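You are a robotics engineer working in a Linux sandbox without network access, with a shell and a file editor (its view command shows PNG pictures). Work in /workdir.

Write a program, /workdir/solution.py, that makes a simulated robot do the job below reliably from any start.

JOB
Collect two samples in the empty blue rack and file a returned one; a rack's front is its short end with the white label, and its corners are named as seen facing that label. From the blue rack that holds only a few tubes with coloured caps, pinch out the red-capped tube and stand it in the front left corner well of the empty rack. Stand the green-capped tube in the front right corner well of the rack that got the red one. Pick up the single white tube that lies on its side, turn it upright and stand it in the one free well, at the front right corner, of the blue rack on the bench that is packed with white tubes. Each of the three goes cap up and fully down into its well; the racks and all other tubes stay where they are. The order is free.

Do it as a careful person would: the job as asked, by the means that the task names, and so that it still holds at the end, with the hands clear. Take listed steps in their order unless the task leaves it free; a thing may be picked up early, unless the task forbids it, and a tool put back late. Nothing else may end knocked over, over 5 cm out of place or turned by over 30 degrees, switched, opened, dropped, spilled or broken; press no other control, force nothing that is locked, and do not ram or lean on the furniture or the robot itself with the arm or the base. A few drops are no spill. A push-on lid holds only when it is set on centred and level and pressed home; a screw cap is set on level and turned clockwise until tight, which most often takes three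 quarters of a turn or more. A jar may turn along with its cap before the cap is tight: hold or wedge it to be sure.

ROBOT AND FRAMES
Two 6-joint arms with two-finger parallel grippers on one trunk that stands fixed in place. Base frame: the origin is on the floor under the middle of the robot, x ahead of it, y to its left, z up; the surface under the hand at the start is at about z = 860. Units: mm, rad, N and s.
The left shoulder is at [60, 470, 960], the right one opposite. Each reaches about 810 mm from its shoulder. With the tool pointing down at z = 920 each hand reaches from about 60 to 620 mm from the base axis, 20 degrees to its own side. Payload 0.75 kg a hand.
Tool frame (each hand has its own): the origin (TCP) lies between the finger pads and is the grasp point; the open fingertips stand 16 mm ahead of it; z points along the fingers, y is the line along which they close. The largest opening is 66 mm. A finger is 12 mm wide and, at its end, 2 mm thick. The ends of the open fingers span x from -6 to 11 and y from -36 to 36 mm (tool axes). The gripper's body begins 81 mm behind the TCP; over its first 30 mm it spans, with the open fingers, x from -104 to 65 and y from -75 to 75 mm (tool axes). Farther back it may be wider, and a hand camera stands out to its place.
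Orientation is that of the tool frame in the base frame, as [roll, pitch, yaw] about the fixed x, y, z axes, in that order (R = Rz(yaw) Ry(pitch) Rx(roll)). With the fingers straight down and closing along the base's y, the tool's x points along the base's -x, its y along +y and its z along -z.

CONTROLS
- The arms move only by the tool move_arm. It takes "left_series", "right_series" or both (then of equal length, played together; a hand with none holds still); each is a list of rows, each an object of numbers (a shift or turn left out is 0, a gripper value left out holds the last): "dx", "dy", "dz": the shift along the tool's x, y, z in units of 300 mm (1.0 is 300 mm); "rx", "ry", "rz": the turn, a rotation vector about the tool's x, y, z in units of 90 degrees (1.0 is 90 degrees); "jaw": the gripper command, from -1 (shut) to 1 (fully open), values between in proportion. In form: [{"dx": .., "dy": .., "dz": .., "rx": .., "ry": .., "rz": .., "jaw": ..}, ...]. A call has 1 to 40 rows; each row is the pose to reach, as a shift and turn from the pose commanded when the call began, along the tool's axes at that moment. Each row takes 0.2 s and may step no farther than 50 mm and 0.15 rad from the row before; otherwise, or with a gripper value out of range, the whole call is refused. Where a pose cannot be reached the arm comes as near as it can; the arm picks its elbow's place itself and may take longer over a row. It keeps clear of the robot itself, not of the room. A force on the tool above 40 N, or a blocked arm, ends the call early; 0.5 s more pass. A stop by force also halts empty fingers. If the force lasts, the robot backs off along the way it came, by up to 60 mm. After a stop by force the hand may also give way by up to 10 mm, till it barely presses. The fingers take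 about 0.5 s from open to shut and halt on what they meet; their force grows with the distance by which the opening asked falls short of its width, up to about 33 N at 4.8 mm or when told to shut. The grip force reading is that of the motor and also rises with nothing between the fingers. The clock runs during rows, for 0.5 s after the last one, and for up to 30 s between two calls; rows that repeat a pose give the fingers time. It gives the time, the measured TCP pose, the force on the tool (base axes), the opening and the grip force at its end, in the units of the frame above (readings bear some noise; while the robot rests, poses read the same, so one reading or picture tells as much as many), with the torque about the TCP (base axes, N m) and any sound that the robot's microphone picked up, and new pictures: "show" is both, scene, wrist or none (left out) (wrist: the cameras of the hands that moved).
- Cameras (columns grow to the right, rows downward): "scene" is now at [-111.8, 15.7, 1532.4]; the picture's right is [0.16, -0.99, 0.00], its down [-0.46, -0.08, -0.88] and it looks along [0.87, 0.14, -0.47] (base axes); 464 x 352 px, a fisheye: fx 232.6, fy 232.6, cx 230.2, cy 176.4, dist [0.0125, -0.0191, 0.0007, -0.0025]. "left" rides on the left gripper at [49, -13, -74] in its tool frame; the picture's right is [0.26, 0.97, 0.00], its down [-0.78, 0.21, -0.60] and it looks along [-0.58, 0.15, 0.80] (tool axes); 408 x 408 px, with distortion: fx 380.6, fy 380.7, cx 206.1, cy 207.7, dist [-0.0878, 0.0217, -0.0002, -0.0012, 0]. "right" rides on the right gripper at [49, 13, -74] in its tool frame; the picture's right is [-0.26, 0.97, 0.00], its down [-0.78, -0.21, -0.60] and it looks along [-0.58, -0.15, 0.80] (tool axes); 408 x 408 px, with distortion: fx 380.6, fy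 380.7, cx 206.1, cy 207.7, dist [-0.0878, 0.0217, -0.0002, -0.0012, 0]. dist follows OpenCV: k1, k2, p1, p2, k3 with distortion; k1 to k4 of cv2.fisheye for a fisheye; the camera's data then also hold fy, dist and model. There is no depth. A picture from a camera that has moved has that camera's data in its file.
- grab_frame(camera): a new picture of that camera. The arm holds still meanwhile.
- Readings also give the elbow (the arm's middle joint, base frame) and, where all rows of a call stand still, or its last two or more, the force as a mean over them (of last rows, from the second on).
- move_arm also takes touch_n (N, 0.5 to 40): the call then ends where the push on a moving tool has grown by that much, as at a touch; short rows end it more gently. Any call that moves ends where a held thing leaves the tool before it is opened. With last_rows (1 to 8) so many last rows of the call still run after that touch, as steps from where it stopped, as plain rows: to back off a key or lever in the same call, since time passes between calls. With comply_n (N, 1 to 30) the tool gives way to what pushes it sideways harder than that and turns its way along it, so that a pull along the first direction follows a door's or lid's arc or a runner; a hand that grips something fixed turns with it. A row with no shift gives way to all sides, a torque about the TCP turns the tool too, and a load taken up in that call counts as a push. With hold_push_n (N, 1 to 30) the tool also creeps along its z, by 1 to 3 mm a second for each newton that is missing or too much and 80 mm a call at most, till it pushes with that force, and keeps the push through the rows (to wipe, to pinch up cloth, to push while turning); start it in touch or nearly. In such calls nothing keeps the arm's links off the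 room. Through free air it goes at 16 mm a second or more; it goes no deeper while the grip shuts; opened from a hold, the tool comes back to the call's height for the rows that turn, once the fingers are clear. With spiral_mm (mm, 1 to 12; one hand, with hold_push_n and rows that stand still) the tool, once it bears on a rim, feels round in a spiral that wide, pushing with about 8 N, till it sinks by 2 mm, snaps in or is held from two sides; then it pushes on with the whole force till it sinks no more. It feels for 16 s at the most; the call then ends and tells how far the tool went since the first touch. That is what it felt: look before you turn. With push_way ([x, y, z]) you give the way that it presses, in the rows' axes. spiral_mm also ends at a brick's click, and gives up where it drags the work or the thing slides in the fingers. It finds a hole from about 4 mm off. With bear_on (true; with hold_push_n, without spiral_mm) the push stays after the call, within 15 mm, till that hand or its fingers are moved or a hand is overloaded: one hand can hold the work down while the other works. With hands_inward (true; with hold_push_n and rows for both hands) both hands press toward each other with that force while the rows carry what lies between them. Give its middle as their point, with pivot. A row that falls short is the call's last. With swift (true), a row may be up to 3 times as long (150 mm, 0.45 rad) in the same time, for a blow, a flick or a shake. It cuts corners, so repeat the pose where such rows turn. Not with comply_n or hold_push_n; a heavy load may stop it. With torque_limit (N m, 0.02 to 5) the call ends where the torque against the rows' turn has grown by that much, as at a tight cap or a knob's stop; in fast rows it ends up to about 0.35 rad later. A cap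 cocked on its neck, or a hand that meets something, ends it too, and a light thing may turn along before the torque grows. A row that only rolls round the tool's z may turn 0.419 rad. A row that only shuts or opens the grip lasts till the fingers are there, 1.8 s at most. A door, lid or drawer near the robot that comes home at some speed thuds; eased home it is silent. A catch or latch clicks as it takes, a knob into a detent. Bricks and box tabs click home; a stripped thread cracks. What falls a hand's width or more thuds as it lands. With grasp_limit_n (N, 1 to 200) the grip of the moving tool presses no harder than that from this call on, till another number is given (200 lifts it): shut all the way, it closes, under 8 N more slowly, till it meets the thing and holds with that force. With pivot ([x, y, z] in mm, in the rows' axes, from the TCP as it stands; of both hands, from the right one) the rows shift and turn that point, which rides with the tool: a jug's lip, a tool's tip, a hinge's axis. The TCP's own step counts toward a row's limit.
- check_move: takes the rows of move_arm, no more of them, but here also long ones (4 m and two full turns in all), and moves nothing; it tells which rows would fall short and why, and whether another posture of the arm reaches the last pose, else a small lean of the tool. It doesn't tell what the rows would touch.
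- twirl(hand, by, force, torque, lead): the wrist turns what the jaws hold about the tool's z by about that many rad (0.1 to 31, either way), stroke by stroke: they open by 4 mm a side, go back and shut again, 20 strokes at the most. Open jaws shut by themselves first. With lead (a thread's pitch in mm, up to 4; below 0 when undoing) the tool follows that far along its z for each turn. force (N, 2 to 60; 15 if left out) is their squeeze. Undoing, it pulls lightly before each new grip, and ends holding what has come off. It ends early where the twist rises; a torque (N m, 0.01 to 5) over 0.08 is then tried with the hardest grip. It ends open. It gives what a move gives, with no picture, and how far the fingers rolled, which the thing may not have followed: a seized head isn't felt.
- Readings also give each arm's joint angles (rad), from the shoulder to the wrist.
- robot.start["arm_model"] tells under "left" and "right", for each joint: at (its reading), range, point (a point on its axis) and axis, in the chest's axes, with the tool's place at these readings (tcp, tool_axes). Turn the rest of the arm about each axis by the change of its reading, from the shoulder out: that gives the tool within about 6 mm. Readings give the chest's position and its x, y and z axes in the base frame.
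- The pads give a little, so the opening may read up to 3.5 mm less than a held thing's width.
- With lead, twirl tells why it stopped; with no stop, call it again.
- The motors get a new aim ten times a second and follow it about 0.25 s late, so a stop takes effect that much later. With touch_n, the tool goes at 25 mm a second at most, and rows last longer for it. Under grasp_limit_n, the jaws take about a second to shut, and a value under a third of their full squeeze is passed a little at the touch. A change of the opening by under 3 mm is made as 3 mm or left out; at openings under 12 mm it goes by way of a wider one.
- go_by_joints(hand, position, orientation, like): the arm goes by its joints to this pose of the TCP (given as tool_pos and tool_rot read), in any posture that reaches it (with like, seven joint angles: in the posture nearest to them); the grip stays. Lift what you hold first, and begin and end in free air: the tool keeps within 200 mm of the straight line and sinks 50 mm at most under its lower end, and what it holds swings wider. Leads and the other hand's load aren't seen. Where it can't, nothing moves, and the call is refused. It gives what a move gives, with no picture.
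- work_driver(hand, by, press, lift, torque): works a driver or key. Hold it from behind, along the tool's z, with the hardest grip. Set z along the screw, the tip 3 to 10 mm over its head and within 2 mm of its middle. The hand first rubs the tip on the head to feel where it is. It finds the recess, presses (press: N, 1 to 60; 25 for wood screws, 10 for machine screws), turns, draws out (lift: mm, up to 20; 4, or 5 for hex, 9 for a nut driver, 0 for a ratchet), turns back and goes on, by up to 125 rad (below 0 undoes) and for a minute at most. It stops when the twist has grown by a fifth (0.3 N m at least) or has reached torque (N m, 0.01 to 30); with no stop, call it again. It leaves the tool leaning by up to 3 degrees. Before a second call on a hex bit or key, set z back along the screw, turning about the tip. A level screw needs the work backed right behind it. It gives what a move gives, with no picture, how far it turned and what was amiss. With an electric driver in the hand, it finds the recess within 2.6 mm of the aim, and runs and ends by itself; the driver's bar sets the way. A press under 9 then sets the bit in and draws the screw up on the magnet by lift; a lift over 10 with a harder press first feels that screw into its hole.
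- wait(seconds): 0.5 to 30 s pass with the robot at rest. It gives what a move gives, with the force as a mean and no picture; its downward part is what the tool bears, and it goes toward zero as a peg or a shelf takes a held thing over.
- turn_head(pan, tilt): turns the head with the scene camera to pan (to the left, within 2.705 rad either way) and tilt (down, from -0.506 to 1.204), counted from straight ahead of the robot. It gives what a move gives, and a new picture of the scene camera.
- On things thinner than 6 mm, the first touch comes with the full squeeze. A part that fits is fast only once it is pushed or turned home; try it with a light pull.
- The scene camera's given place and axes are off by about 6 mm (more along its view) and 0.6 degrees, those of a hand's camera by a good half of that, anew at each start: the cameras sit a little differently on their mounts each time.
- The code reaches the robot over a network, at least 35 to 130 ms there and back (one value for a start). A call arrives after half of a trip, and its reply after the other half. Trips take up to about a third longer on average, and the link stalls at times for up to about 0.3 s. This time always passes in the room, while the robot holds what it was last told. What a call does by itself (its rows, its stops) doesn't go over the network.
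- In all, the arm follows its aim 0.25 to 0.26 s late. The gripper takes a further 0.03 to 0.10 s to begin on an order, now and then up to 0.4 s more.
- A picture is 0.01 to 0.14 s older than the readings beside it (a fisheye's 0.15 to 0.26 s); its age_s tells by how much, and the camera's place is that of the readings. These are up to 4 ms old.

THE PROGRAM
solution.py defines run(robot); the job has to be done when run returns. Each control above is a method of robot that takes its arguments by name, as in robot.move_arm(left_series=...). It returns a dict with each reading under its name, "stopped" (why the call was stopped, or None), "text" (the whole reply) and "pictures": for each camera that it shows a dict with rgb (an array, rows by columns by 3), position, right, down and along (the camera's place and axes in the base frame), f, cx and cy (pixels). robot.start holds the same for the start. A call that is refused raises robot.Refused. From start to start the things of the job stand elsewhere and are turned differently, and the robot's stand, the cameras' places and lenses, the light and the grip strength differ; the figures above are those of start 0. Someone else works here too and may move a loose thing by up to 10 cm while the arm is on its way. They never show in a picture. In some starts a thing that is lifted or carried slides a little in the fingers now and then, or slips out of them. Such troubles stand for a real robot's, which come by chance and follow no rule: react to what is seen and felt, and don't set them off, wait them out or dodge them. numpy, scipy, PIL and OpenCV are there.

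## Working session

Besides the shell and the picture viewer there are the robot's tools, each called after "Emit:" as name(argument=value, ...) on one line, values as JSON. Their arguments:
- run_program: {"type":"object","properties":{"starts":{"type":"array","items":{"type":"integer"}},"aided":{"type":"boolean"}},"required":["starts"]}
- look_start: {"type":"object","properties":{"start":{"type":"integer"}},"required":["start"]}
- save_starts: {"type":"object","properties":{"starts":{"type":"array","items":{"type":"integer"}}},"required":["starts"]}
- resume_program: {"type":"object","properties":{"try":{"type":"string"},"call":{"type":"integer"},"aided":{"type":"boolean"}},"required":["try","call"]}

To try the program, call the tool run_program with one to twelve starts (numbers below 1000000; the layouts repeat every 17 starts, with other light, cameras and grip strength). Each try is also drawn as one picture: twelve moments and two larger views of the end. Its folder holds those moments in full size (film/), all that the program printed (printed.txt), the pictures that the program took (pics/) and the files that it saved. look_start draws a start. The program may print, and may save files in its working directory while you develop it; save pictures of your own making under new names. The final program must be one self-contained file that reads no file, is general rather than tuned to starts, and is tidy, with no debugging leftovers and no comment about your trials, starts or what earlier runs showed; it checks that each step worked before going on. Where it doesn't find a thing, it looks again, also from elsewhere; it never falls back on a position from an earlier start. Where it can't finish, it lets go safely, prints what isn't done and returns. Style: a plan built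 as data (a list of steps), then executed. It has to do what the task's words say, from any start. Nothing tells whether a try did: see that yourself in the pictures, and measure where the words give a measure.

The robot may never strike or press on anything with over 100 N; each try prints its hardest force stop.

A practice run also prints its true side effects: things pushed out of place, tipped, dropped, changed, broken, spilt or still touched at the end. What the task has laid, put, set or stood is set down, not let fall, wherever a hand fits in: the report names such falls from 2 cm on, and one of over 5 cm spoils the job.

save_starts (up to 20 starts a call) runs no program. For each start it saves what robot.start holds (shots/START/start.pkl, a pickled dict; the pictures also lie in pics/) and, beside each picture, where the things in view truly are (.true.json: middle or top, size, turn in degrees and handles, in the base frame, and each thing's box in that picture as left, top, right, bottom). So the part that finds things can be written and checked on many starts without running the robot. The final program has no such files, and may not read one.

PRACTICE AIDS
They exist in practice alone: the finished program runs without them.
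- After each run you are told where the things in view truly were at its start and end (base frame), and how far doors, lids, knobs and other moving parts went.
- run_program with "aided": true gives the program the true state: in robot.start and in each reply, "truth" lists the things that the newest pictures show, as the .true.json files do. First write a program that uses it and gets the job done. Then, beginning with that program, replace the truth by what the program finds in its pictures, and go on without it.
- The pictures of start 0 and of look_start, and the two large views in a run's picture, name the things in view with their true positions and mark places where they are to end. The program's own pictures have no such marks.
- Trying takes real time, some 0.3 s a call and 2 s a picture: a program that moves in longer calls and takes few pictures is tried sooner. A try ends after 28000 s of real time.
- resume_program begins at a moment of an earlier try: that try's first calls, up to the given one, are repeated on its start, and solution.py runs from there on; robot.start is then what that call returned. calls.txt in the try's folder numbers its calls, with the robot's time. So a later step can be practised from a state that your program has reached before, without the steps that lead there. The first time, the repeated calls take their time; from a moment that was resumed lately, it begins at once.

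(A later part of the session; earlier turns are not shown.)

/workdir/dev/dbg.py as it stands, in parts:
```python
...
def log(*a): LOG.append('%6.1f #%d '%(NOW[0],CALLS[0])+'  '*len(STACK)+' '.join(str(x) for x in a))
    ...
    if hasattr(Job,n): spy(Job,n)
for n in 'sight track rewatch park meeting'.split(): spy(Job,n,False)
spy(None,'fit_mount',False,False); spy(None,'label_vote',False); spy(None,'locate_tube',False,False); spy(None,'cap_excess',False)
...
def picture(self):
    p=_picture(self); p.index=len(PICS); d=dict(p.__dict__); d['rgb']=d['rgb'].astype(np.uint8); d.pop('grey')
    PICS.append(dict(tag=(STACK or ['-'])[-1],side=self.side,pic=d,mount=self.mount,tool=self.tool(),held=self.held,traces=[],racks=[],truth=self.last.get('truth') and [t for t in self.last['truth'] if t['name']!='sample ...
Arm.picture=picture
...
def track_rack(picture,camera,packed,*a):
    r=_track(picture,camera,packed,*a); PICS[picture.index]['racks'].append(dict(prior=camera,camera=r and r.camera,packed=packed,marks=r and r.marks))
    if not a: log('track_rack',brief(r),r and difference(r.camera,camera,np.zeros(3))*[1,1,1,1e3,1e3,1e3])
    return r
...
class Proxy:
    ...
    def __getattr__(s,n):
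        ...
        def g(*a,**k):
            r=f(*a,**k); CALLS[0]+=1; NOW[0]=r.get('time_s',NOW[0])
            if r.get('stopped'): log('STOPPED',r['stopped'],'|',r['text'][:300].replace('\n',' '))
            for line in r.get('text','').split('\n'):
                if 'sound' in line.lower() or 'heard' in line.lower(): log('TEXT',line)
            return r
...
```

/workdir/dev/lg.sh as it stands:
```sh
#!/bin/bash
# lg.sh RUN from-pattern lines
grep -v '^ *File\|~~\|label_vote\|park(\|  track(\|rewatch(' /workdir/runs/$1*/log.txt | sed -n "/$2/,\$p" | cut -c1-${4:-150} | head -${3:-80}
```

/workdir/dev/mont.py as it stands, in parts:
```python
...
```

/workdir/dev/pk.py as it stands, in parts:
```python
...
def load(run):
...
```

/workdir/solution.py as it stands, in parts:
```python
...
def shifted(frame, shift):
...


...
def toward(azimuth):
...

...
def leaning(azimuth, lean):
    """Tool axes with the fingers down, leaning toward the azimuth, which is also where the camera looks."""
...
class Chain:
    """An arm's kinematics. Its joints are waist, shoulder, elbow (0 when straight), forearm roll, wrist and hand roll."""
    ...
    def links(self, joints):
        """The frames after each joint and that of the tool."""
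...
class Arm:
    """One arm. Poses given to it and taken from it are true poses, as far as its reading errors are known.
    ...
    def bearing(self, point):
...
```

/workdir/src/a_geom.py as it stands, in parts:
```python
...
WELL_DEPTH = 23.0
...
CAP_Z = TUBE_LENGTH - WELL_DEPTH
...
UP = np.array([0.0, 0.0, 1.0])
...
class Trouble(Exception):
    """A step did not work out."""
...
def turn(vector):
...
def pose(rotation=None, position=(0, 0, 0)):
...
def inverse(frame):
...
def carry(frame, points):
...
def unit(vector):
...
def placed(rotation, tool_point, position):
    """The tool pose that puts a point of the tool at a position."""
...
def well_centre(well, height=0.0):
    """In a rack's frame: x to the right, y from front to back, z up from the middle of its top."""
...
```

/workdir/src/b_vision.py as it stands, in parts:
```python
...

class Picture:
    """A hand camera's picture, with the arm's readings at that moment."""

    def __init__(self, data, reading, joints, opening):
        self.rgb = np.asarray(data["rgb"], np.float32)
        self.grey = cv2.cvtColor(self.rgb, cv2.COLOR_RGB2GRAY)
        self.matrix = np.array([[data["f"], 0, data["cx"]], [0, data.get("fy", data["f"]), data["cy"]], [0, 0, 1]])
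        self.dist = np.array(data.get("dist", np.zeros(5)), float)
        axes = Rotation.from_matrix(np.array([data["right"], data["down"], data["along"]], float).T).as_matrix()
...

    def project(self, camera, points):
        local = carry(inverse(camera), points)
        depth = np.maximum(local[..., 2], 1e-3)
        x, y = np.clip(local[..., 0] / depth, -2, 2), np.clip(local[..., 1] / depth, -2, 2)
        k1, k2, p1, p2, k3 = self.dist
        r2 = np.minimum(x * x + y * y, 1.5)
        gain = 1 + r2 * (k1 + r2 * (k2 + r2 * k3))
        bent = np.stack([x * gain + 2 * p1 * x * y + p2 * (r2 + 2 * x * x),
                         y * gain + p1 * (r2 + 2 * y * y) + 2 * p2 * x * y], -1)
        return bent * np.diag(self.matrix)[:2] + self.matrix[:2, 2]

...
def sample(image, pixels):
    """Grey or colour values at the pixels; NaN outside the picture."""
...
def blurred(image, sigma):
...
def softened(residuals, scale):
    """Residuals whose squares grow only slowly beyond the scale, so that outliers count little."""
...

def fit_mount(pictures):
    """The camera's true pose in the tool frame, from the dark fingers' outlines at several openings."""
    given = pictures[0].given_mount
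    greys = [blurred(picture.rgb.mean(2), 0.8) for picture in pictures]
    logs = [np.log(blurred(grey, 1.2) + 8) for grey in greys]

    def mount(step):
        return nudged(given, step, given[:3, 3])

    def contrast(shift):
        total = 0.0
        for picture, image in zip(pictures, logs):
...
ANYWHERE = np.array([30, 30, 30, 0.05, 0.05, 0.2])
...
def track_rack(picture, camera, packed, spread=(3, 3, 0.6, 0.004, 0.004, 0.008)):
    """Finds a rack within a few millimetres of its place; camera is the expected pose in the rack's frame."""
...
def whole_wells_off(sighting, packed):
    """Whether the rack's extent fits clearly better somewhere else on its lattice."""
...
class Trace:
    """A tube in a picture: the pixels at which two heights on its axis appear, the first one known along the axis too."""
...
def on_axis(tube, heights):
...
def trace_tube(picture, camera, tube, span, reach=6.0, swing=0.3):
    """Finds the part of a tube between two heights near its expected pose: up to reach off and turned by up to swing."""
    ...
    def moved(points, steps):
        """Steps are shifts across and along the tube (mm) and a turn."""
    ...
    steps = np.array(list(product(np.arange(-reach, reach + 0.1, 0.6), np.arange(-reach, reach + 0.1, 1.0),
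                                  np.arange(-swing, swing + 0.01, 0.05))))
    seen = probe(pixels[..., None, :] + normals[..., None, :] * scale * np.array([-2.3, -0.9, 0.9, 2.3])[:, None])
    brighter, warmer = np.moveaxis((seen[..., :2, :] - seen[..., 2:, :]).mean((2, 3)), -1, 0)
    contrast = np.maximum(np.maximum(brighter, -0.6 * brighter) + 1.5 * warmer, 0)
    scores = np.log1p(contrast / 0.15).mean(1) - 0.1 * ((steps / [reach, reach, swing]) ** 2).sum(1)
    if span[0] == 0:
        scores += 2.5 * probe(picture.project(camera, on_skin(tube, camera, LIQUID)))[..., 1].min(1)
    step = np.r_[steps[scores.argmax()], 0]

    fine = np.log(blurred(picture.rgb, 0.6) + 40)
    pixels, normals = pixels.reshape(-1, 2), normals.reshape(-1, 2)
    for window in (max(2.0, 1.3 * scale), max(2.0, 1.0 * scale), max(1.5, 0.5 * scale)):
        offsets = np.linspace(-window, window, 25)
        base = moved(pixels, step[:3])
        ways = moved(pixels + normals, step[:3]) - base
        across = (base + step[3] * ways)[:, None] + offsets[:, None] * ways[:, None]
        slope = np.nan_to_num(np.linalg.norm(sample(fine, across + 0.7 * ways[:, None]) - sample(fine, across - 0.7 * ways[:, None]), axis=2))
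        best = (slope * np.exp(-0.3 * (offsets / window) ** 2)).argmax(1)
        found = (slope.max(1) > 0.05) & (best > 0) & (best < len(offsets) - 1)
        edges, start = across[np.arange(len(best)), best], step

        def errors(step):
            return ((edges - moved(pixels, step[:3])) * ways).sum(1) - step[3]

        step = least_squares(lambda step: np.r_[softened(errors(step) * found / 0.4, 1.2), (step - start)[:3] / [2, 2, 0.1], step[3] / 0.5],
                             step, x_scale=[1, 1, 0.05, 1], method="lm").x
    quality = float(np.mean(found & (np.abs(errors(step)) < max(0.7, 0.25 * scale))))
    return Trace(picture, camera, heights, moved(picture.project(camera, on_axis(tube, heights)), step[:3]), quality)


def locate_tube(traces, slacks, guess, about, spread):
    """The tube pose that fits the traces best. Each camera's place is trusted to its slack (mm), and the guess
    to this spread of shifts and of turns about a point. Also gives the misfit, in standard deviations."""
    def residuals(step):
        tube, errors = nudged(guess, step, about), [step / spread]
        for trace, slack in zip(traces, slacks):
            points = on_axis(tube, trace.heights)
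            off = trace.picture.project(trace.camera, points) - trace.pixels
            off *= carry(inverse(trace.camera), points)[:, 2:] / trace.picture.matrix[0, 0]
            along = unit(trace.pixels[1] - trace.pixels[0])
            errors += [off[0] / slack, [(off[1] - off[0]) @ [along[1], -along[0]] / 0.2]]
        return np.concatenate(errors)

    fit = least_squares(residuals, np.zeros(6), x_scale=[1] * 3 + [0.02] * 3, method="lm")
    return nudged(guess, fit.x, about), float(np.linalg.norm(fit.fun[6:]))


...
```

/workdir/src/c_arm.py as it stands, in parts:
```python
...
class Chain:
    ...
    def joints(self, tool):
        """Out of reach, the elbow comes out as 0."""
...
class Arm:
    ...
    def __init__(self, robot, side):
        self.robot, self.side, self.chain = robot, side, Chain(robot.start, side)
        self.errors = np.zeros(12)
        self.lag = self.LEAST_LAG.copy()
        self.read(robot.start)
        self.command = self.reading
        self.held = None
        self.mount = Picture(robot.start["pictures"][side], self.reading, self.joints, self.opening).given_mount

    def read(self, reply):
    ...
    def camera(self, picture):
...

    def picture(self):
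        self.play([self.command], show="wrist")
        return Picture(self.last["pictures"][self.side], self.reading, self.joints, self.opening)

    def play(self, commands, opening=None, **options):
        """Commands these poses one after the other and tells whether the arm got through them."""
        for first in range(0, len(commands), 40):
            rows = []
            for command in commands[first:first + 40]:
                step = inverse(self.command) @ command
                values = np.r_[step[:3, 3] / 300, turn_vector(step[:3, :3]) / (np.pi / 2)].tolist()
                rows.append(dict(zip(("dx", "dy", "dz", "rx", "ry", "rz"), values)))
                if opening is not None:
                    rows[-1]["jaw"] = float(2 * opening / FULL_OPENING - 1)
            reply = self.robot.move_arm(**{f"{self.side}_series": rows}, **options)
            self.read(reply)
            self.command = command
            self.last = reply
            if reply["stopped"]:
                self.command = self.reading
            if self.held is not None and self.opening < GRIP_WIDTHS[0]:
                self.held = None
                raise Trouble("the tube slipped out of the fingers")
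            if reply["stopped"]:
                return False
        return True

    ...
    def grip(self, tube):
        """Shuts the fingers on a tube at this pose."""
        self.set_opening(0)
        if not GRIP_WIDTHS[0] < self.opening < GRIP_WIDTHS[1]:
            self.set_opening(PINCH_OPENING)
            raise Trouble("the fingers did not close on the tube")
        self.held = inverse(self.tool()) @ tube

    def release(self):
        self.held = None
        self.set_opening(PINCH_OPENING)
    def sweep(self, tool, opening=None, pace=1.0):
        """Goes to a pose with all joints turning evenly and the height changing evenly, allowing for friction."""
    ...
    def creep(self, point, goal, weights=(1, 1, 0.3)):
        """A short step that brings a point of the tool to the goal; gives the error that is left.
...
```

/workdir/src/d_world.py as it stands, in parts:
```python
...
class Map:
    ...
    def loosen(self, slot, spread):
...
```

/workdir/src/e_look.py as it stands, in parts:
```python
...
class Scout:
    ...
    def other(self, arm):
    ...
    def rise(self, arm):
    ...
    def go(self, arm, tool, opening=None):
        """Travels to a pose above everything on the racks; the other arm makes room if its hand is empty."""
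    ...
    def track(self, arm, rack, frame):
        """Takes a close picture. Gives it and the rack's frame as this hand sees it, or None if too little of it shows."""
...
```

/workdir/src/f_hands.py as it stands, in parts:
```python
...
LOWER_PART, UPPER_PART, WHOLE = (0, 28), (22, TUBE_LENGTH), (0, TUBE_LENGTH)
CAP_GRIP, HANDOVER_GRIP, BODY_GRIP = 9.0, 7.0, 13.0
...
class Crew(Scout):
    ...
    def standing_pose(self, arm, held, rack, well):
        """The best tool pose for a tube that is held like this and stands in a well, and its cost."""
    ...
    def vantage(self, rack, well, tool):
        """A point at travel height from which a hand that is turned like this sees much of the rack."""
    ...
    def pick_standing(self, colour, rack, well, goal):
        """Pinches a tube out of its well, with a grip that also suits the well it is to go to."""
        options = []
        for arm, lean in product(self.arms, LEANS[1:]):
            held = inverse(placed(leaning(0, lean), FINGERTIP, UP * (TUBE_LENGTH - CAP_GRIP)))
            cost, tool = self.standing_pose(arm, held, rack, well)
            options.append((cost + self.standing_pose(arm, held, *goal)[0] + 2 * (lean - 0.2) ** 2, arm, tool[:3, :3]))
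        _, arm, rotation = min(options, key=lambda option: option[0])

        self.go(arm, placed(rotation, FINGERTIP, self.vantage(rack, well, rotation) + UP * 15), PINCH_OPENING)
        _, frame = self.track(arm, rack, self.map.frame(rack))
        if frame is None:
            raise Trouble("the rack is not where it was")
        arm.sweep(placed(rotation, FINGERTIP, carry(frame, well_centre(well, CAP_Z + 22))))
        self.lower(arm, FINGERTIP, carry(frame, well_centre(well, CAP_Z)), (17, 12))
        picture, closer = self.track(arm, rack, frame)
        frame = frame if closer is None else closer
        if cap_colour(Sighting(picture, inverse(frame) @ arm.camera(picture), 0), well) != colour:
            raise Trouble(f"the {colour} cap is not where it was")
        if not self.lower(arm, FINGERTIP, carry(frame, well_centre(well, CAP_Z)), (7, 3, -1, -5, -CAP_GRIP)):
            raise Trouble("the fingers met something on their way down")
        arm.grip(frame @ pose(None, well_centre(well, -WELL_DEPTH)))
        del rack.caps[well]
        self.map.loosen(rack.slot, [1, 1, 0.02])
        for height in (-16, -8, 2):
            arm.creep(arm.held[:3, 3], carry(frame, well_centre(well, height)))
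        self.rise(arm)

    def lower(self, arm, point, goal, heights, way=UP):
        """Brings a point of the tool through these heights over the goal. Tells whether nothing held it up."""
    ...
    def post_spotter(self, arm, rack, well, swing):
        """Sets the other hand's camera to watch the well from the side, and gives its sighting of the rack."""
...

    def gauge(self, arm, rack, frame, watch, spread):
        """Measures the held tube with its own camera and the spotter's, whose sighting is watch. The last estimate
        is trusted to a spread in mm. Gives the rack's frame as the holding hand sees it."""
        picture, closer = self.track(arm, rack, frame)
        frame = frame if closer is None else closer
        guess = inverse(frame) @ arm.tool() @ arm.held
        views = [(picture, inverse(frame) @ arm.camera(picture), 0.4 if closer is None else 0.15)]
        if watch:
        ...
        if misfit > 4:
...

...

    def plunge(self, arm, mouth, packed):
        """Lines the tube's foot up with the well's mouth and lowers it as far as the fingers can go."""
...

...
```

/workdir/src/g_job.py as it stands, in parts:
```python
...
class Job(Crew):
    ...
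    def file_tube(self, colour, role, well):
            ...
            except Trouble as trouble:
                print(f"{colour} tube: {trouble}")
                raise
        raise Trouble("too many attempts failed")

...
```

```bash
cd /workdir && python3 - <<'EOF'
s=open('src/b_vision.py').read()
old=s[s.index("class Picture:"):s.index("    def project(self")]
s=s.replace(old,'''def camera_pose(data):
    axes = np.array([data["right"], data["down"], data["along"]], float).T
    return pose(Rotation.from_matrix(axes).as_matrix(), data["position"])


class Picture:
    """A hand camera's picture, with the arm's readings at that moment."""

    def __init__(self, data, joints, opening):
        self.rgb = np.asarray(data["rgb"], np.float32)
        self.grey = cv2.cvtColor(self.rgb, cv2.COLOR_RGB2GRAY)
        self.matrix = np.array([[data["f"], 0, data["cx"]], [0, data.get("fy", data["f"]), data["cy"]], [0, 0, 1]])
        self.dist = np.array(data.get("dist", np.zeros(5)), float)
        self.joints, self.opening = joints, opening

''')
s=s.replace("def fit_mount(pictures):","def fit_mount(pictures, given):").replace("    given = pictures[0].given_mount\n","")
old=s[s.index("    step = np.r_[steps[scores.argmax()], 0]"):s.index("def locate_tube(")]
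s=s.replace(old,'''    fine = np.log(blurred(picture.rgb, 0.6) + 40)
    pixels, normals = pixels.reshape(-1, 2), normals.reshape(-1, 2)

    def snap(step):
        """Fits the outline, whose width may give a little, to the nearest edges. Gives the share that fits and the step."""
        for window in (max(2.0, 1.3 * scale), max(2.0, 1.0 * scale), max(1.5, 0.5 * scale)):
            offsets = np.linspace(-window, window, 25)
            base = moved(pixels, step[:3])
            ways = moved(pixels + normals, step[:3]) - base
            across = (base + step[3] * ways)[:, None] + offsets[:, None] * ways[:, None]
            change = sample(fine, across + 0.7 * ways[:, None]) - sample(fine, across - 0.7 * ways[:, None])
            slope = np.nan_to_num(np.linalg.norm(change, axis=2))
            best = (slope * np.exp(-0.3 * (offsets / window) ** 2)).argmax(1)
            found = (slope.max(1) > 0.05) & (best > 0) & (best < len(offsets) - 1)
            edges, start = across[np.arange(len(best)), best], step

            def errors(step):
                return ((edges - moved(pixels, step[:3])) * ways).sum(1) - step[3]

            def residuals(step):
                return np.r_[softened(errors(step) * found / 0.4, 1.2), (step - start)[:3] / [2, 2, 0.1], step[3] / 0.5]

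            step = least_squares(residuals, step, x_scale=[1, 1, 0.05, 1], method="lm").x
        return float(np.mean(found & (np.abs(errors(step)) < max(0.7, 0.25 * scale)))), step

    searched, expected = snap(np.r_[steps[scores.argmax()], 0]), snap(np.zeros(4))
    quality, step = expected if expected[0] > searched[0] + 0.1 else searched
    return Trace(picture, camera, heights, moved(picture.project(camera, on_axis(tube, heights)), step[:3]), quality)


''')
s=s.replace("float(np.linalg.norm(fit.fun[6:]))","float(np.linalg.norm(fit.fun))")
open('src/b_vision.py','w').write(s)

s=open('src/c_arm.py').read()
s=s.replace('''        self.mount = Picture(robot.start["pictures"][side], self.reading, self.joints, self.opening).given_mount
''','''        self.mount = self.given_mount = inverse(self.reading) @ camera_pose(robot.start["pictures"][side])
''')
old=s[s.index("    def picture(self):"):s.index("    def play(")]
s=s.replace(old,'''    def picture(self):
        data = self.robot.grab_frame(camera=self.side)["pictures"][self.side]
        self.reading = camera_pose(data) @ inverse(self.given_mount)
        self.joints = self.chain.joints(self.reading)
        return Picture(data, self.joints, self.opening)

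''')
s=s.replace('''        self.held = inverse(self.tool()) @ tube
''','''        self.held = inverse(self.tool()) @ tube
        self.held[:3, :3] = turn(np.cross(self.held[:3, 2], unit(self.held[:3, 2] * [1, 0, 1]))) @ self.held[:3, :3]
        self.held[1, 3] = 0
''').replace('''"""Shuts the fingers on a tube at this pose."""''','''"""Shuts the fingers on a tube at this pose; they draw it into their middle plane."""''')
open('src/c_arm.py','w').write(s)

s=open('src/e_look.py').read()
s=s.replace("fit_mount(pictures)","fit_mount(pictures, arm.given_mount)")
open('src/e_look.py','w').write(s)

s=open('src/f_hands.py').read()
s=s.replace('''        for height in (-16, -8, 2):
            arm.creep(arm.held[:3, 3], carry(frame, well_centre(well, height)))
''','''        bottom = carry(arm.tool(), arm.held[:3, 3])
        for height in (7, 15, WELL_DEPTH + 2):
            arm.creep(arm.held[:3, 3], bottom + UP * height)
''')
s=s.replace("(7, 3, -1, -5, -CAP_GRIP)","(6, 1, -4, 2 - CAP_GRIP, -CAP_GRIP)")
old=s[s.index("    def gauge("):s.index("    def plunge(")]
s=s.replace(old,'''    def gauge(self, arm, rack, frame, watch, afresh):
        """Measures the held tube with its own camera and with the spotter's, whose last sighting is watch: afresh, or
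        only to confirm the last measurement. Gives the rack's frame as the holding hand sees it."""
        watch = track_rack(self.other(arm).picture(), watch.camera, rack.packed, (3, 3, 3, 0.01, 0.01, 0.01))
        if watch is None or watch.marks < 20 or whole_wells_off(watch, rack.packed):
            raise Trouble("the rack has been moved")
        picture, closer = self.track(arm, rack, frame)
        frame = frame if closer is None else closer
        guess = inverse(frame) @ arm.tool() @ arm.held
        views = [(picture, inverse(frame) @ arm.camera(picture), 0.5 if closer is None else 0.2)]
        if afresh or not rack.packed:
            views.append((watch.picture, watch.camera, 0.3))
        traces = [(trace_tube(seen, camera, guess, LOWER_PART, 8 if afresh else 4, 0.3), slack) for seen, camera, slack in views]
        traces = [(trace, slack) for trace, slack in traces if trace.quality > 0.6]
        if afresh and len(traces) < 2:
            raise Trouble("the tube was not seen clearly in the fingers")
        spread = np.array([4, 4, 5, 0.15, 0.15, 0.15]) if afresh else np.array([0.4, 0.4, 0.5, 0.01, 0.01, 0.01])
        tube, misfit = locate_tube(*zip(*traces), guess, on_axis(guess, 20), spread) if traces else (guess, 0)
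        if misfit > 4.5:
            raise Trouble("the cameras disagree about the tube" if afresh else "the tube has slid in the fingers")
        arm.held = inverse(arm.tool()) @ frame @ tube
        return frame

    def insert(self, arm, rack, well, swing):
        """Stands the held tube in a well and lets go."""
        _, tool = self.standing_pose(arm, arm.held, rack, well)
        self.go(arm, placed(tool[:3, :3], arm.held[:3, 3], self.vantage(rack, well, tool)))
        watch = self.post_spotter(arm, rack, well, swing)
        frame = self.gauge(arm, rack, self.map.frame(rack), watch, True)
        foot, mouth = arm.held[:3, 3], carry(frame, well_centre(well))
        upright = turn(np.cross(arm.tool()[:3, :3] @ arm.held[:3, 2], frame[:3, 2])) @ arm.tool()[:3, :3]
        arm.sweep(placed(upright, foot, mouth + UP * (CAP_Z + 14)))
        if not self.lower(arm, foot, mouth, (CAP_Z + 9, CAP_Z + 5, CAP_Z + 2, 16, 11, 7) if rack.packed else (20, 13, 7)):
            raise Trouble("the tube met something on its way down")
        frame = self.gauge(arm, rack, frame, watch, False)
        self.map.loosen(rack.slot, [1.5, 1.5, 0.03])
        if not self.plunge(arm, carry(frame, well_centre(well)), rack.packed):
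            raise Trouble("the tube landed on the well's rim")
        arm.release()
        self.rise(arm)

''')
open('src/f_hands.py','w').write(s)
s=open('src/g_job.py').read()
s=s.replace('''                print(f"{colour} tube: {trouble}")
                raise
''','''                print(f"{colour} tube: {trouble}")
                if attempt > 2: raise
''')
open('src/g_job.py','w').write(s)
s=open('dev/dbg.py').read()
s=s.replace("'sight track rewatch park meeting'","'sight track park meeting'").replace("if not a: log('track_rack'","if not a or a[0] is not ANYWHERE: log('track_rack'")
s=s.replace("truth=self.last.get('truth') and [t for t in self.last['truth'] if t['name']!='sample tube']","truth=[t for t in TRUTH.get('t',[]) if t['name']!='sample tube']").replace("CALLS[0]+=1;","CALLS[0]+=1; TRUTH['t']=r.get('truth',[]);")
open('dev/dbg.py','w').write(s)
EOF
dev/mk.sh dev/dbg.py
```

```text
(no output)
```

Emit:
run_program(starts=[2], aided=true)

```text
start 2: the program ran to its end; ended at 446 s after 353 calls; force stops 0; side effects: none; picture: runs/017_start2/film.png
truly, at the start (base frame, mm): empty rack well a1 top [396.0, 6.0, 862.0], turned 113.0 degrees; green capped tube middle [470.0, -31.0, 881.0], turned -90.0 degrees; empty rack well h1 top [371.0, 63.0, 862.0], turned 113.0 degrees; stray tube middle [360.0, 179.0, 864.0], turned -90.0 degrees; full rack well h1 top [320.0, -201.0, 862.0], turned -90.0 degrees; sample tube middle [321.0, -139.0, 883.0], turned 135.0 degrees; sample tube middle [321.0, -148.0, 883.0], turned 90.0 degrees; sample tube middle [330.0, -138.0, 883.0], turned 180.0 degrees; sample tube middle [320.0, -157.0, 883.0], turned 0.0 degrees; sample tube middle [329.0, -148.0, 883.0], turned 45.0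 degrees; sample tube middle [338.0, -138.0, 883.0], turned -90.0 degrees; sample tube middle [321.0, -166.0, 883.0], turned 135.0 degrees; sample tube middle [329.0, -157.0, 883.0], turned 45.0 degrees; sample tube middle [338.0, -147.0, 883.0], turned -45.0 degrees; sample tube middle [330.0, -166.0, 883.0], turned 135.0 degrees; sample tube middle [320.0, -175.0, 883.0], turned 0.0 degrees
truly, at the end (base frame, mm): red capped tube middle [395.0, 9.0, 881.0], turned -125.0 degrees; empty rack well a1 top [395.0, 9.0, 862.0], turned 115.0 degrees; green capped tube middle [369.0, 66.0, 881.0], turned -72.0 degrees; empty rack well h1 top [368.0, 67.0, 862.0], turned 115.0 degrees; stray tube middle [360.0, 179.0, 864.0], turned -90.0 degrees; full rack well h1 top [320.0, -201.0, 862.0], turned -90.0 degrees; tube cap middle [471.0, -6.0, 902.0], turned -89.0 degrees; yellow capped tube middle [471.0, -6.0, 881.0], turned -89.0 degrees; spent tube middle [517.0, -33.0, 883.0], turned -89.0 degrees; order rack middle [521.0, -1.0, 872.0], turned -89.0 degrees; tube cap middle [516.0, 30.0, 902.0], turned -89.0 degrees; orange capped tube middle [516.0, 30.0, 881.0], turned -89.0 degrees; tube cap middle [369.0, 66.0, 902.0], turned -72.0 degrees; empty tube rack middle [337.0, 17.0, 872.0], turned 115.0 degrees; full rack middle [370.0, -170.0, 872.0], turned -90.0 degrees; covers drawer middle [365.0, 300.0, 696.0], slid to 0.0 (shut 0.0, open 380.0)
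truly, parts that move: scan key slides from 0 (shut) to 2 (open) mm: -0 at the start, -0 to -0 on the way, -0 at the end; clear key slides from 0 (shut) to 2 (open) mm: -0 at the start, -0 to -0 on the way, -0 at the end; scanner hood turns from 0 (shut) to 100 (open) degrees: -0 at the start, -0 to -0 on the way, -0 at the end; covers drawer slides from 0 (shut) to 380 (open) mm: 0 at the start, 0 to 0 on the way, 0 at the end; picker guard slides from 0 (shut) to 300 (open) mm: 0 at the start, 0 to 0 on the way, 0 at the end
red tube: the tube landed on the well's rim
red tube: the tube landed on the well's rim
red tube: the tube landed on the well's rim
green tube: the tube landed on the well's rim
white tube: the fingers met something on their way down
white tube: the fingers met something on their way down
white tube: the fingers met something on their way down
white tube: the fingers met something on their way down
~~~~~~~~~~~^^^^^^^^^^^^^^^^^^
  File "solution.py", line 1522, in fetch_lying
    self.pick_lying(giver, tube)
    ~~~~~~~~~~~~~~~^^^^^^^^^^^^^
  File "solution.py", line 1593, in g
    try: r=f(*a,**k)
           ~^^^^^^^^
  File "solution.py", line 1324, in pick_lying
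    raise Trouble("the fingers met something on their way down")
<run_path>.Trouble: the fingers met something on their way down
```

```bash
cd /workdir && grep -v 'label_vote\|park(\|  track(' runs/017*/log.txt | sed -n '/insert(/,/seating(/p' | grep 'creep\|trace\|locate\|plunge\|track_rack' | sed 's/^ *[0-9.]* #//; s/  */ /g' | cut -c1-90 | head -100
```

```text
64 track_rack S(pic22 n77 m0.0) [ 1. 0.1 0.5 -0.8 0. 1.6]
65 track_rack S(pic23 n56 m0.0) [ 0. 2. 0.6 2. -1. 1.3]
65 trace T(pic23 q0.77) shift px [-0.7 2.6]
65 trace T(pic22 q0.94) shift px [0. 1.3]
65 locate_tube -> (P([ 32.7 -13. 38.7] z[-0.01 -0. 1. ]),0.40)
67 creep z904.5 [ 0.3 -0.2 0.7] F [ 3. -4. 6.]
68 creep z897.5 [-0.8 -0.5 0.2] F [ 4. -3. 6.]
69 creep z891.5 [-1.3 -0.3 0.4] F [ 3. -4. 6.]
70 track_rack S(pic24 n77 m0.0) [ 2.5 -0.7 1.5 -2.7 -2.4 2.6]
71 track_rack S(pic25 n8 m0.0) [-0.6 -0.1 0.1 0.5 -0. 1.1]
71 trace T(pic25 q0.69) shift px [ 0.7 -2.3]
71 trace T(pic24 q1.00) shift px [0. 0.9]
71 locate_tube -> (P([-31. -50.5 6.4] z[0. 0.01 1. ]),3.01)
71 plunge(,left,[401.1 3.3 884.4],False)
72 creep z889.4 [-0.6 0.1 0.9] F [ 4. -4. 6.]
73 creep z887.9 [ 0.8 0.3 -0.8] F [ 2. -3. 6.]
74 creep z886.4 [1.3 0.3 0.1] F [ 4. -4. 7.]
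75 creep z891.4 [-0.3 0.2 -2.9] F [-14. 15. -4.]
76 creep z889.4 [-0.1 -0.1 0.1] F [-15. 16. -3.]
77 creep z887.9 [-0.2 0.2 -1.7] F [ 7. -5. 4.]
78 creep z882.4 [ 0.6 -2.4 2.4] F [ 10. -10. 12.]
79 creep z879.4 [ 0.5 -3.4 5.1] F [ 6. -7. 11.]
79 plunge -> False
84 track_rack S(pic27 n77 m0.0) [ 0.5 -0.1 0.4 0.5 -2.1 1.2]
85 track_rack S(pic28 n56 m0.0) [-0.5 1.7 0.7 2.3 -1.2 3. ]
85 trace T(pic28 q0.83) shift px [2. 1.4]
85 trace T(pic27 q0.89) shift px [ 0.1 -1.5]
85 locate_tube -> (P([ 30.6 -13.2 36.5] z[0.01 0.01 1. ]),3.91)
87 creep z904.5 [1.4 0.8 1.3] F [ 5. -4. 7.]
88 creep z897.5 [-0.3 -0.9 -1.1] F [ 4. -4. 6.]
89 creep z891.5 [-0.7 -0.3 0.7] F [ 4. -4. 8.]
90 track_rack S(pic29 n77 m0.0) [ 0.7 -1. 1.1 -0.1 -2.9 0.4]
91 track_rack S(pic30 n8 m0.0) [-0.4 0.3 0. 0.5 -0. 0.1]
91 trace T(pic30 q0.54) shift px [-3.6 10.1]
91 trace T(pic29 q1.00) shift px [0.2 2. ]
91 locate_tube -> (P([-31.2 -50.6 7.6] z[-0.01 0.01 1. ]),2.94)
91 plunge(,left,[400.3 6. 884.5],False)
92 creep z889.5 [-0.9 0.4 -0.2] F [ 5. -4. 7.]
93 creep z888.0 [-0.1 0.8 -0.1] F [-16. 16. -4.]
94 creep z886.5 [0.8 0.2 0.4] F [-15. 17. -3.]
95 creep z891.5 [ 0.2 0.9 -3.8] F [-12. 13. -5.]
96 creep z889.5 [0.7 0.4 0.2] F [-13. 14. -4.]
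97 creep z888.0 [ 0.8 -0.2 -0.4] F [ 8. -7. 5.]
98 creep z886.5 [-1.3 -1.5 -0.3] F [ 8. -7. 4.]
99 creep z891.5 [ 0.3 -0. -0.5] F [-14. 13. -5.]
100 creep z889.5 [-0. 1.3 -3.7] F [ 10. -10. 3.]
101 creep z888.0 [ 0.3 0.7 -0.6] F [-13. 14. -4.]
102 creep z886.5 [-0.8 -1.4 1.7] F [-14. 15. -2.]
103 creep z882.5 [ 1. -2.7 3. ] F [ 12. -12. 10.]
104 creep z879.5 [ 0.5 -2.3 5.8] F [ 14. -15. 11.]
104 plunge -> False
109 track_rack S(pic32 n77 m0.0) [ 0.1 0.2 0. -1.2 0.6 0.5]
110 track_rack S(pic33 n52 m0.0) [-0.3 1.6 0.7 2.3 -1.2 1.4]
110 trace T(pic33 q0.91) shift px [-1.2 0.6]
110 trace T(pic32 q0.97) shift px [-2.5 -0.4]
110 locate_tube -> (P([ 29. -14.1 37.3] z[ 0.04 -0.02 1. ]),2.71)
112 creep z904.5 [0.3 0.4 0.2] F [ 4. -3. 7.]
113 creep z897.5 [-0.4 0.5 0.5] F [ 4. -3. 7.]
114 creep z891.5 [-0.4 -1. -0.4] F [ 4. -3. 7.]
115 track_rack S(pic34 n77 m0.0) [ 0.1 0.8 0.1 -1.5 0.9 0.9]
116 track_rack S(pic35 n9 m0.0) [-0.4 0.1 -0.2 -1.3 0.5 1.5]
116 trace T(pic35 q0.69) shift px [-0.8 1.6]
116 trace T(pic34 q1.00) shift px [-0.9 1.3]
116 locate_tube -> (P([-32.5 -50.6 6.4] z[0. 0.02 1. ]),3.25)
116 plunge(,left,[399.1 9.3 884.6],False)
117 creep z889.6 [-0.4 -1.5 1.6] F [-4. 4. 2.]
118 creep z888.1 [-0.6 -0.9 2.5] F [ 3. -5. 7.]
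119 creep z886.6 [ 0.5 0.6 -0.1] F [ 4. -5. 7.]
120 creep z891.6 [ 3. -2.9 2.1] F [-15. 16. -4.]
121 creep z889.6 [ 1.2 -1.1 -4.4] F [ 15. -15. 8.]
122 creep z888.1 [ 0.4 -0.4 -3. ] F [ 16. -16. 7.]
123 creep z886.6 [-1.3 1.3 -1.4] F [ 16. -17. 5.]
124 creep z891.6 [-0.4 0.3 -1.1] F [-17. 16. -4.]
125 creep z889.6 [ 0.5 -0.6 1.2] F [-16. 16. -3.]
126 creep z888.1 [-1.1 1.4 -0.6] F [ 9. -10. 4.]
127 creep z886.6 [-0.7 1.1 0. ] F [-15. 16. -2.]
128 creep z882.6 [ 1.2 -1.1 2.6] F [-13. 16. 1.]
129 creep z879.6 [ 1.9 -2.9 5.7] F [ 14. -15. 10.]
129 plunge -> False
134 track_rack S(pic37 n77 m0.0) [ 0.4 -0.5 0.5 -2.6 0.7 -0.3]
135 track_rack S(pic38 n67 m0.0) [ 0.2 0.9 0.5 2.5 -2.9 -0.5]
135 trace T(pic38 q0.94) shift px [-1.6 -3.4]
135 trace T(pic37 q1.00) shift px [ 0.6 -1.4]
135 locate_tube -> (P([36.8 -8.2 36.9] z[-0.04 -0.03 1. ]),0.56)
137 creep z904.7 [0.6 0.8 1.5] F [ 3. -4. 7.]
138 creep z897.7 [ 0.3 -0.3 0.2] F [ 4. -3. 7.]
139 creep z891.7 [-0.3 0.3 -0.3] F [ 5. -4. 7.]
140 track_rack S(pic39 n77 m0.0) [ 1.4 -1.2 1.4 -4.8 -0.3 -0.6]
141 track_rack S(pic40 n8 m0.0) [-0.1 -0.1 0.1 1.6 0. -3.2]
141 trace T(pic40 q0.91) shift px [-0.2 -1.3]
141 trace T(pic39 q0.97) shift px [ 0.3 -0.1]
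141 locate_tube -> (P([-30.9 -50.4 6. ] z[-0.02 0. 1. ]),1.96)
141 plunge(,left,[398.8 8.5 884.7],False)
142 creep z889.7 [-0.6 0.1 -1. ] F [1. 1. 6.]
143 creep z888.2 [-0.9 -0.3 1.9] F [-13. 17. -4.]
144 creep z886.7 [1.1 0.2 1.1] F [-14. 14. -3.]
145 creep z891.7 [ 0.1 0.9 -2. ] F [-9. 12. -5.]
146 creep z889.7 [ 0.4 -0.4 1. ] F [-13. 17. -2.]
147 creep z888.2 [-0.3 -0.1 -1.3] F [ 8. -8. 5.]
148 creep z882.7 [ 0.1 -0.7 1.3] F [ 5. -6. 6.]
```

```bash
cd /workdir && dev/lg.sh 017 'fetch(,white' 36 | sed 's/^ *[0-9.]* #//; s/  */ /g'
```

```text
230 fetch(,white,rack2P,(7,0),[400. 0. 860.])
230 find_lying(,white,[400. 0. 860.],0)
230 find_lying(,white,[400. 0. 860.],8)
232 locate_tube -> (P([425.2 -18.3 863.8] z[-0.73 0.69 -0. ]),1.62)
232 locate_tube -> (P([401.4 0.4 863.8] z[ 0.77 -0.64 -0. ]),0.97)
232 locate_tube -> (P([539.7 19.3 888.8] z[-0.93 0.37 0. ]),1.55)
232 locate_tube -> (P([510.1 32.1 888.8] z[ 0.91 -0.42 0. ]),1.84)
232 locate_tube -> (P([400.4 18.2 888.8] z[-0.41 0.91 0. ]),1.11)
232 locate_tube -> (P([382.9 56.6 888.8] z[ 0.42 -0.91 -0. ]),1.08)
232 locate_tube -> (P([496. -24.2 888.8] z[-0.81 0.59 0. ]),1.33)
232 locate_tube -> (P([461.8 -3.2 888.8] z[ 0.86 -0.5 0. ]),0.44)
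232 locate_tube -> (P([282.1 32.6 888.8] z[0.92 0.4 0. ]),1.12)
232 locate_tube -> (P([320.6 50.4 888.8] z[-0.9 -0.43 -0. ]),0.81)
232 locate_tube -> (P([323.2 51.5 888.8] z[0.92 0.4 0. ]),1.12)
232 locate_tube -> (P([359.4 68.2 888.8] z[-0.9 -0.43 -0. ]),0.88)
232 locate_tube -> (P([455.4 34.6 888.7] z[1. 0.01 0. ]),1.85)
232 locate_tube -> (P([507.8 35.1 888.9] z[-1. -0.02 -0. ]),2.08)
232 locate_tube -> (P([408.1 -7.9 888.8] z[-0.31 0.95 -0. ]),1.61)
232 locate_tube -> (P([393.1 37.8 888.8] z[ 0.29 -0.96 0. ]),1.30)
234 locate_tube -> (P([440.6 -20.5 863.8] z[-0.81 0.59 0. ]),1.87)
234 locate_tube -> (P([411.8 -1.6 863.8] z[ 0.81 -0.58 -0. ]),0.97)
234 locate_tube -> (P([423.3 2.9 863.7] z[-0.4 0.92 0. ]),1.29)
234 locate_tube -> (P([404.3 40.7 863.8] z[ 0.46 -0.89 -0. ]),0.86)
234 locate_tube -> (P([331.6 -53.7 863.9] z[ 0.91 0.41 -0. ]),1.00)
234 locate_tube -> (P([366.9 -37.7 863.7] z[-0.91 -0.41 0. ]),0.78)
234 locate_tube -> (P([497.2 -21.9 888.8] z[-0.87 0.49 -0. ]),1.51)
234 locate_tube -> (P([460.4 -2. 888.8] z[ 0.88 -0.47 -0. ]),1.49)
234 locate_tube -> (P([320. 50.5 888.7] z[0.91 0.42 0. ]),1.06)
234 locate_tube -> (P([358.2 68.2 888.9] z[-0.91 -0.42 -0. ]),1.08)
234 locate_tube -> (P([289.2 36.4 888.7] z[0.91 0.42 0. ]),0.99)
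234 locate_tube -> (P([327.9 54.5 888.8] z[-0.91 -0.42 -0. ]),0.90)
234 locate_tube -> (P([266.1 25.8 888.7] z[0.91 0.42 0. ]),0.89)
234 locate_tube -> (P([305.8 44.3 888.8] z[-0.9 -0.43 -0. ]),0.87)
234 locate_tube -> (P([380.5 53.8 888.8] z[-0.9 0.45 -0. ]),1.66)
234 locate_tube -> (P([354. 69.4 888.8] z[ 0.94 -0.34 -0. ]),1.24)
234 locate_tube -> (P([414.2 -3.4 888.8] z[-0.83 0.55 0. ]),2.05)
```

```bash
cd /workdir && cat > dev/e10.py <<'EOF'


import pickle
def run(robot):
    D=[]
    for side,pos,sw,lean in (('left',[396,6,985],0.0,0.5),('right',[330,-190,985],0.5,0.15)):
        a=Arm(robot,side); pos=np.array(pos,float); az=a.bearing(pos); rad,tan=toward(az),toward(az+np.pi/2)
        def rec(tag):
            r=a.last; D.append(dict(side=side,tag=tag,cmd=a.command,aim=a.chain.joints(a.command),q=a.joints,rd=a.reading,F=r[side+'_wrist_force'],T=r[side+'_wrist_torque'],t=r['time_s'],az=az))
        def step(d,tag,n=1):
            a.play([shifted(a.command,d*(k+1)/n) for k in range(n)]); rec(tag)
        def start():
            a.sweep(pose(leaning(az+sw,lean),pos+UP*40)); rec('top'); step(-UP*25,'run',4)
        start()
        for k in range(14): step(-UP*2.5,'down')
        for k in range(4): a.last=robot.wait(seconds=1.0); a.read(a.last); rec('wait')
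        for s,n in ((1,9),(-1,16),(1,14)):
            for k in range(n): step(tan*0.5*s,'tan')
        start()
        for k in range(8): step(-UP*5,'down5',2)
        for k in range(3): step(UP*0,'still')
        start()
        for k in range(14):
            j=a.chain.joints(a.command); j[1]+=0.005; a.play([a.chain.tool(j)]); rec('shoulder')
        a.sweep(pose(leaning(az,0.1),[330,380*np.sign(a.chain.shoulder[1]),1040]))
    pickle.dump(D,open('d.pkl','wb'))
EOF
cat src/[a-d]_*.py dev/e10.py > solution.py
cat > dev/t27.py <<'EOF'
exec(open('/workdir/dev/util.py').read())
np.set_printoptions(precision=1)
D=pickle.load(open(glob.glob(f'runs/{sys.argv[1]}*/d.pkl')[0],'rb')); st=pickle.load(open('shots/2/start.pkl','rb'))
def torques(K,d):
    L=K.links(d['q']); P=L[-1][:3,3]; out=[]
    for f,z in zip(L,(1,0,0,1,0,1)):
        ax=f[:3,2 if z else 1]; out.append(ax@(np.cross((P-f[:3,3])/1e3,d['F'])+d['T']))
    return np.array(out)
for side in ('left','right'):
    K=Chain(st,side); E=[d for d in D if d['side']==side]
    T=np.array([torques(K,d) for d in E]); lag=np.array([d['q']-d['aim'] for d in E])*1e3
    for j in range(6):
        c=np.polyfit(T[:,j],lag[:,j],1); print(side,j,'mrad/Nm %.2f off %.1f res %.2f'%(c[0],c[1],np.std(np.polyval(c,T[:,j])-lag[:,j])),'tau range',np.percentile(T[:,j],[0,100]).round(2).tolist())
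    if side==sys.argv[2]:
      for d,p,t,l in zip(E[1:],E,T[1:],lag[1:]):
        B=np.array([toward(d['az']),toward(d['az']+np.pi/2),UP]); foot=[16,0,45]
        print(d['tag'][:5].ljust(5),B@(carry(d['rd'],foot)-carry(p['rd'],foot)),'dq',(d['q']-p['q'])*1e3,'lag',l,'tau',np.array2string(t[:5],precision=2))
EOF
```

```text
(no output)
```

Emit:
run_program(starts=[2], aided=true)

```text
start 2: the program ran to its end; ended at 160 s after 178 calls; force stops 0; side effects: none; picture: runs/018_start2/film.png
truly, at the start (base frame, mm): empty rack well a1 top [396.0, 6.0, 862.0], turned 113.0 degrees; green capped tube middle [470.0, -31.0, 881.0], turned -90.0 degrees; empty rack well h1 top [371.0, 63.0, 862.0], turned 113.0 degrees; stray tube middle [360.0, 179.0, 864.0], turned -90.0 degrees; full rack well h1 top [320.0, -201.0, 862.0], turned -90.0 degrees; sample tube middle [321.0, -139.0, 883.0], turned 135.0 degrees; sample tube middle [321.0, -148.0, 883.0], turned 90.0 degrees; sample tube middle [330.0, -138.0, 883.0], turned 180.0 degrees; sample tube middle [320.0, -157.0, 883.0], turned 0.0 degrees; sample tube middle [329.0, -148.0, 883.0], turned 45.0 degrees; sample tube middle [338.0, -138.0, 883.0], turned -90.0 degrees; sample tube middle [321.0, -166.0, 883.0], turned 135.0 degrees; sample tube middle [329.0, -157.0, 883.0], turned 45.0 degrees; sample tube middle [338.0, -147.0, 883.0], turned -45.0 degrees; sample tube middle [330.0, -166.0, 883.0], turned 135.0 degrees; sample tube middle [320.0, -175.0, 883.0], turned 0.0 degrees
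truly, at the end (base frame, mm): empty rack well a1 top [396.0, 6.0, 862.0], turned 113.0 degrees; green capped tube middle [470.0, -31.0, 881.0], turned -90.0 degrees; empty rack well h1 top [371.0, 63.0, 862.0], turned 113.0 degrees; stray tube middle [360.0, 179.0, 864.0], turned -90.0 degrees; full rack well h1 top [320.0, -201.0, 862.0], turned -90.0 degrees; scan key middle [509.0, 398.0, 890.0], slid to -0.0 (shut 0.0, open 2.0); sample tube middle [392.0, -202.0, 883.0], turned 0.0 degrees; sample tube middle [402.0, -202.0, 883.0], turned 90.0 degrees; sample tube middle [411.0, -201.0, 883.0], turned -135.0 degrees; sample tube middle [419.0, -201.0, 883.0], turned -45.0 degrees; sample tube middle [401.0, -193.0, 883.0], turned 45.0 degrees; sample tube middle [410.0, -192.0, 883.0], turned -45.0 degrees; sample tube middle [420.0, -192.0, 883.0], turned 180.0 degrees; sample tube middle [401.0, -183.0, 883.0], turned -45.0 degrees; sample tube middle [410.0, -184.0, 883.0], turned 90.0 degrees; sample tube middle [419.0, -183.0, 883.0], turned 0.0 degrees
truly, parts that move: scan key slides from 0 (shut) to 2 (open) mm: -0 at the start, -0 to -0 on the way, -0 at the end
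```

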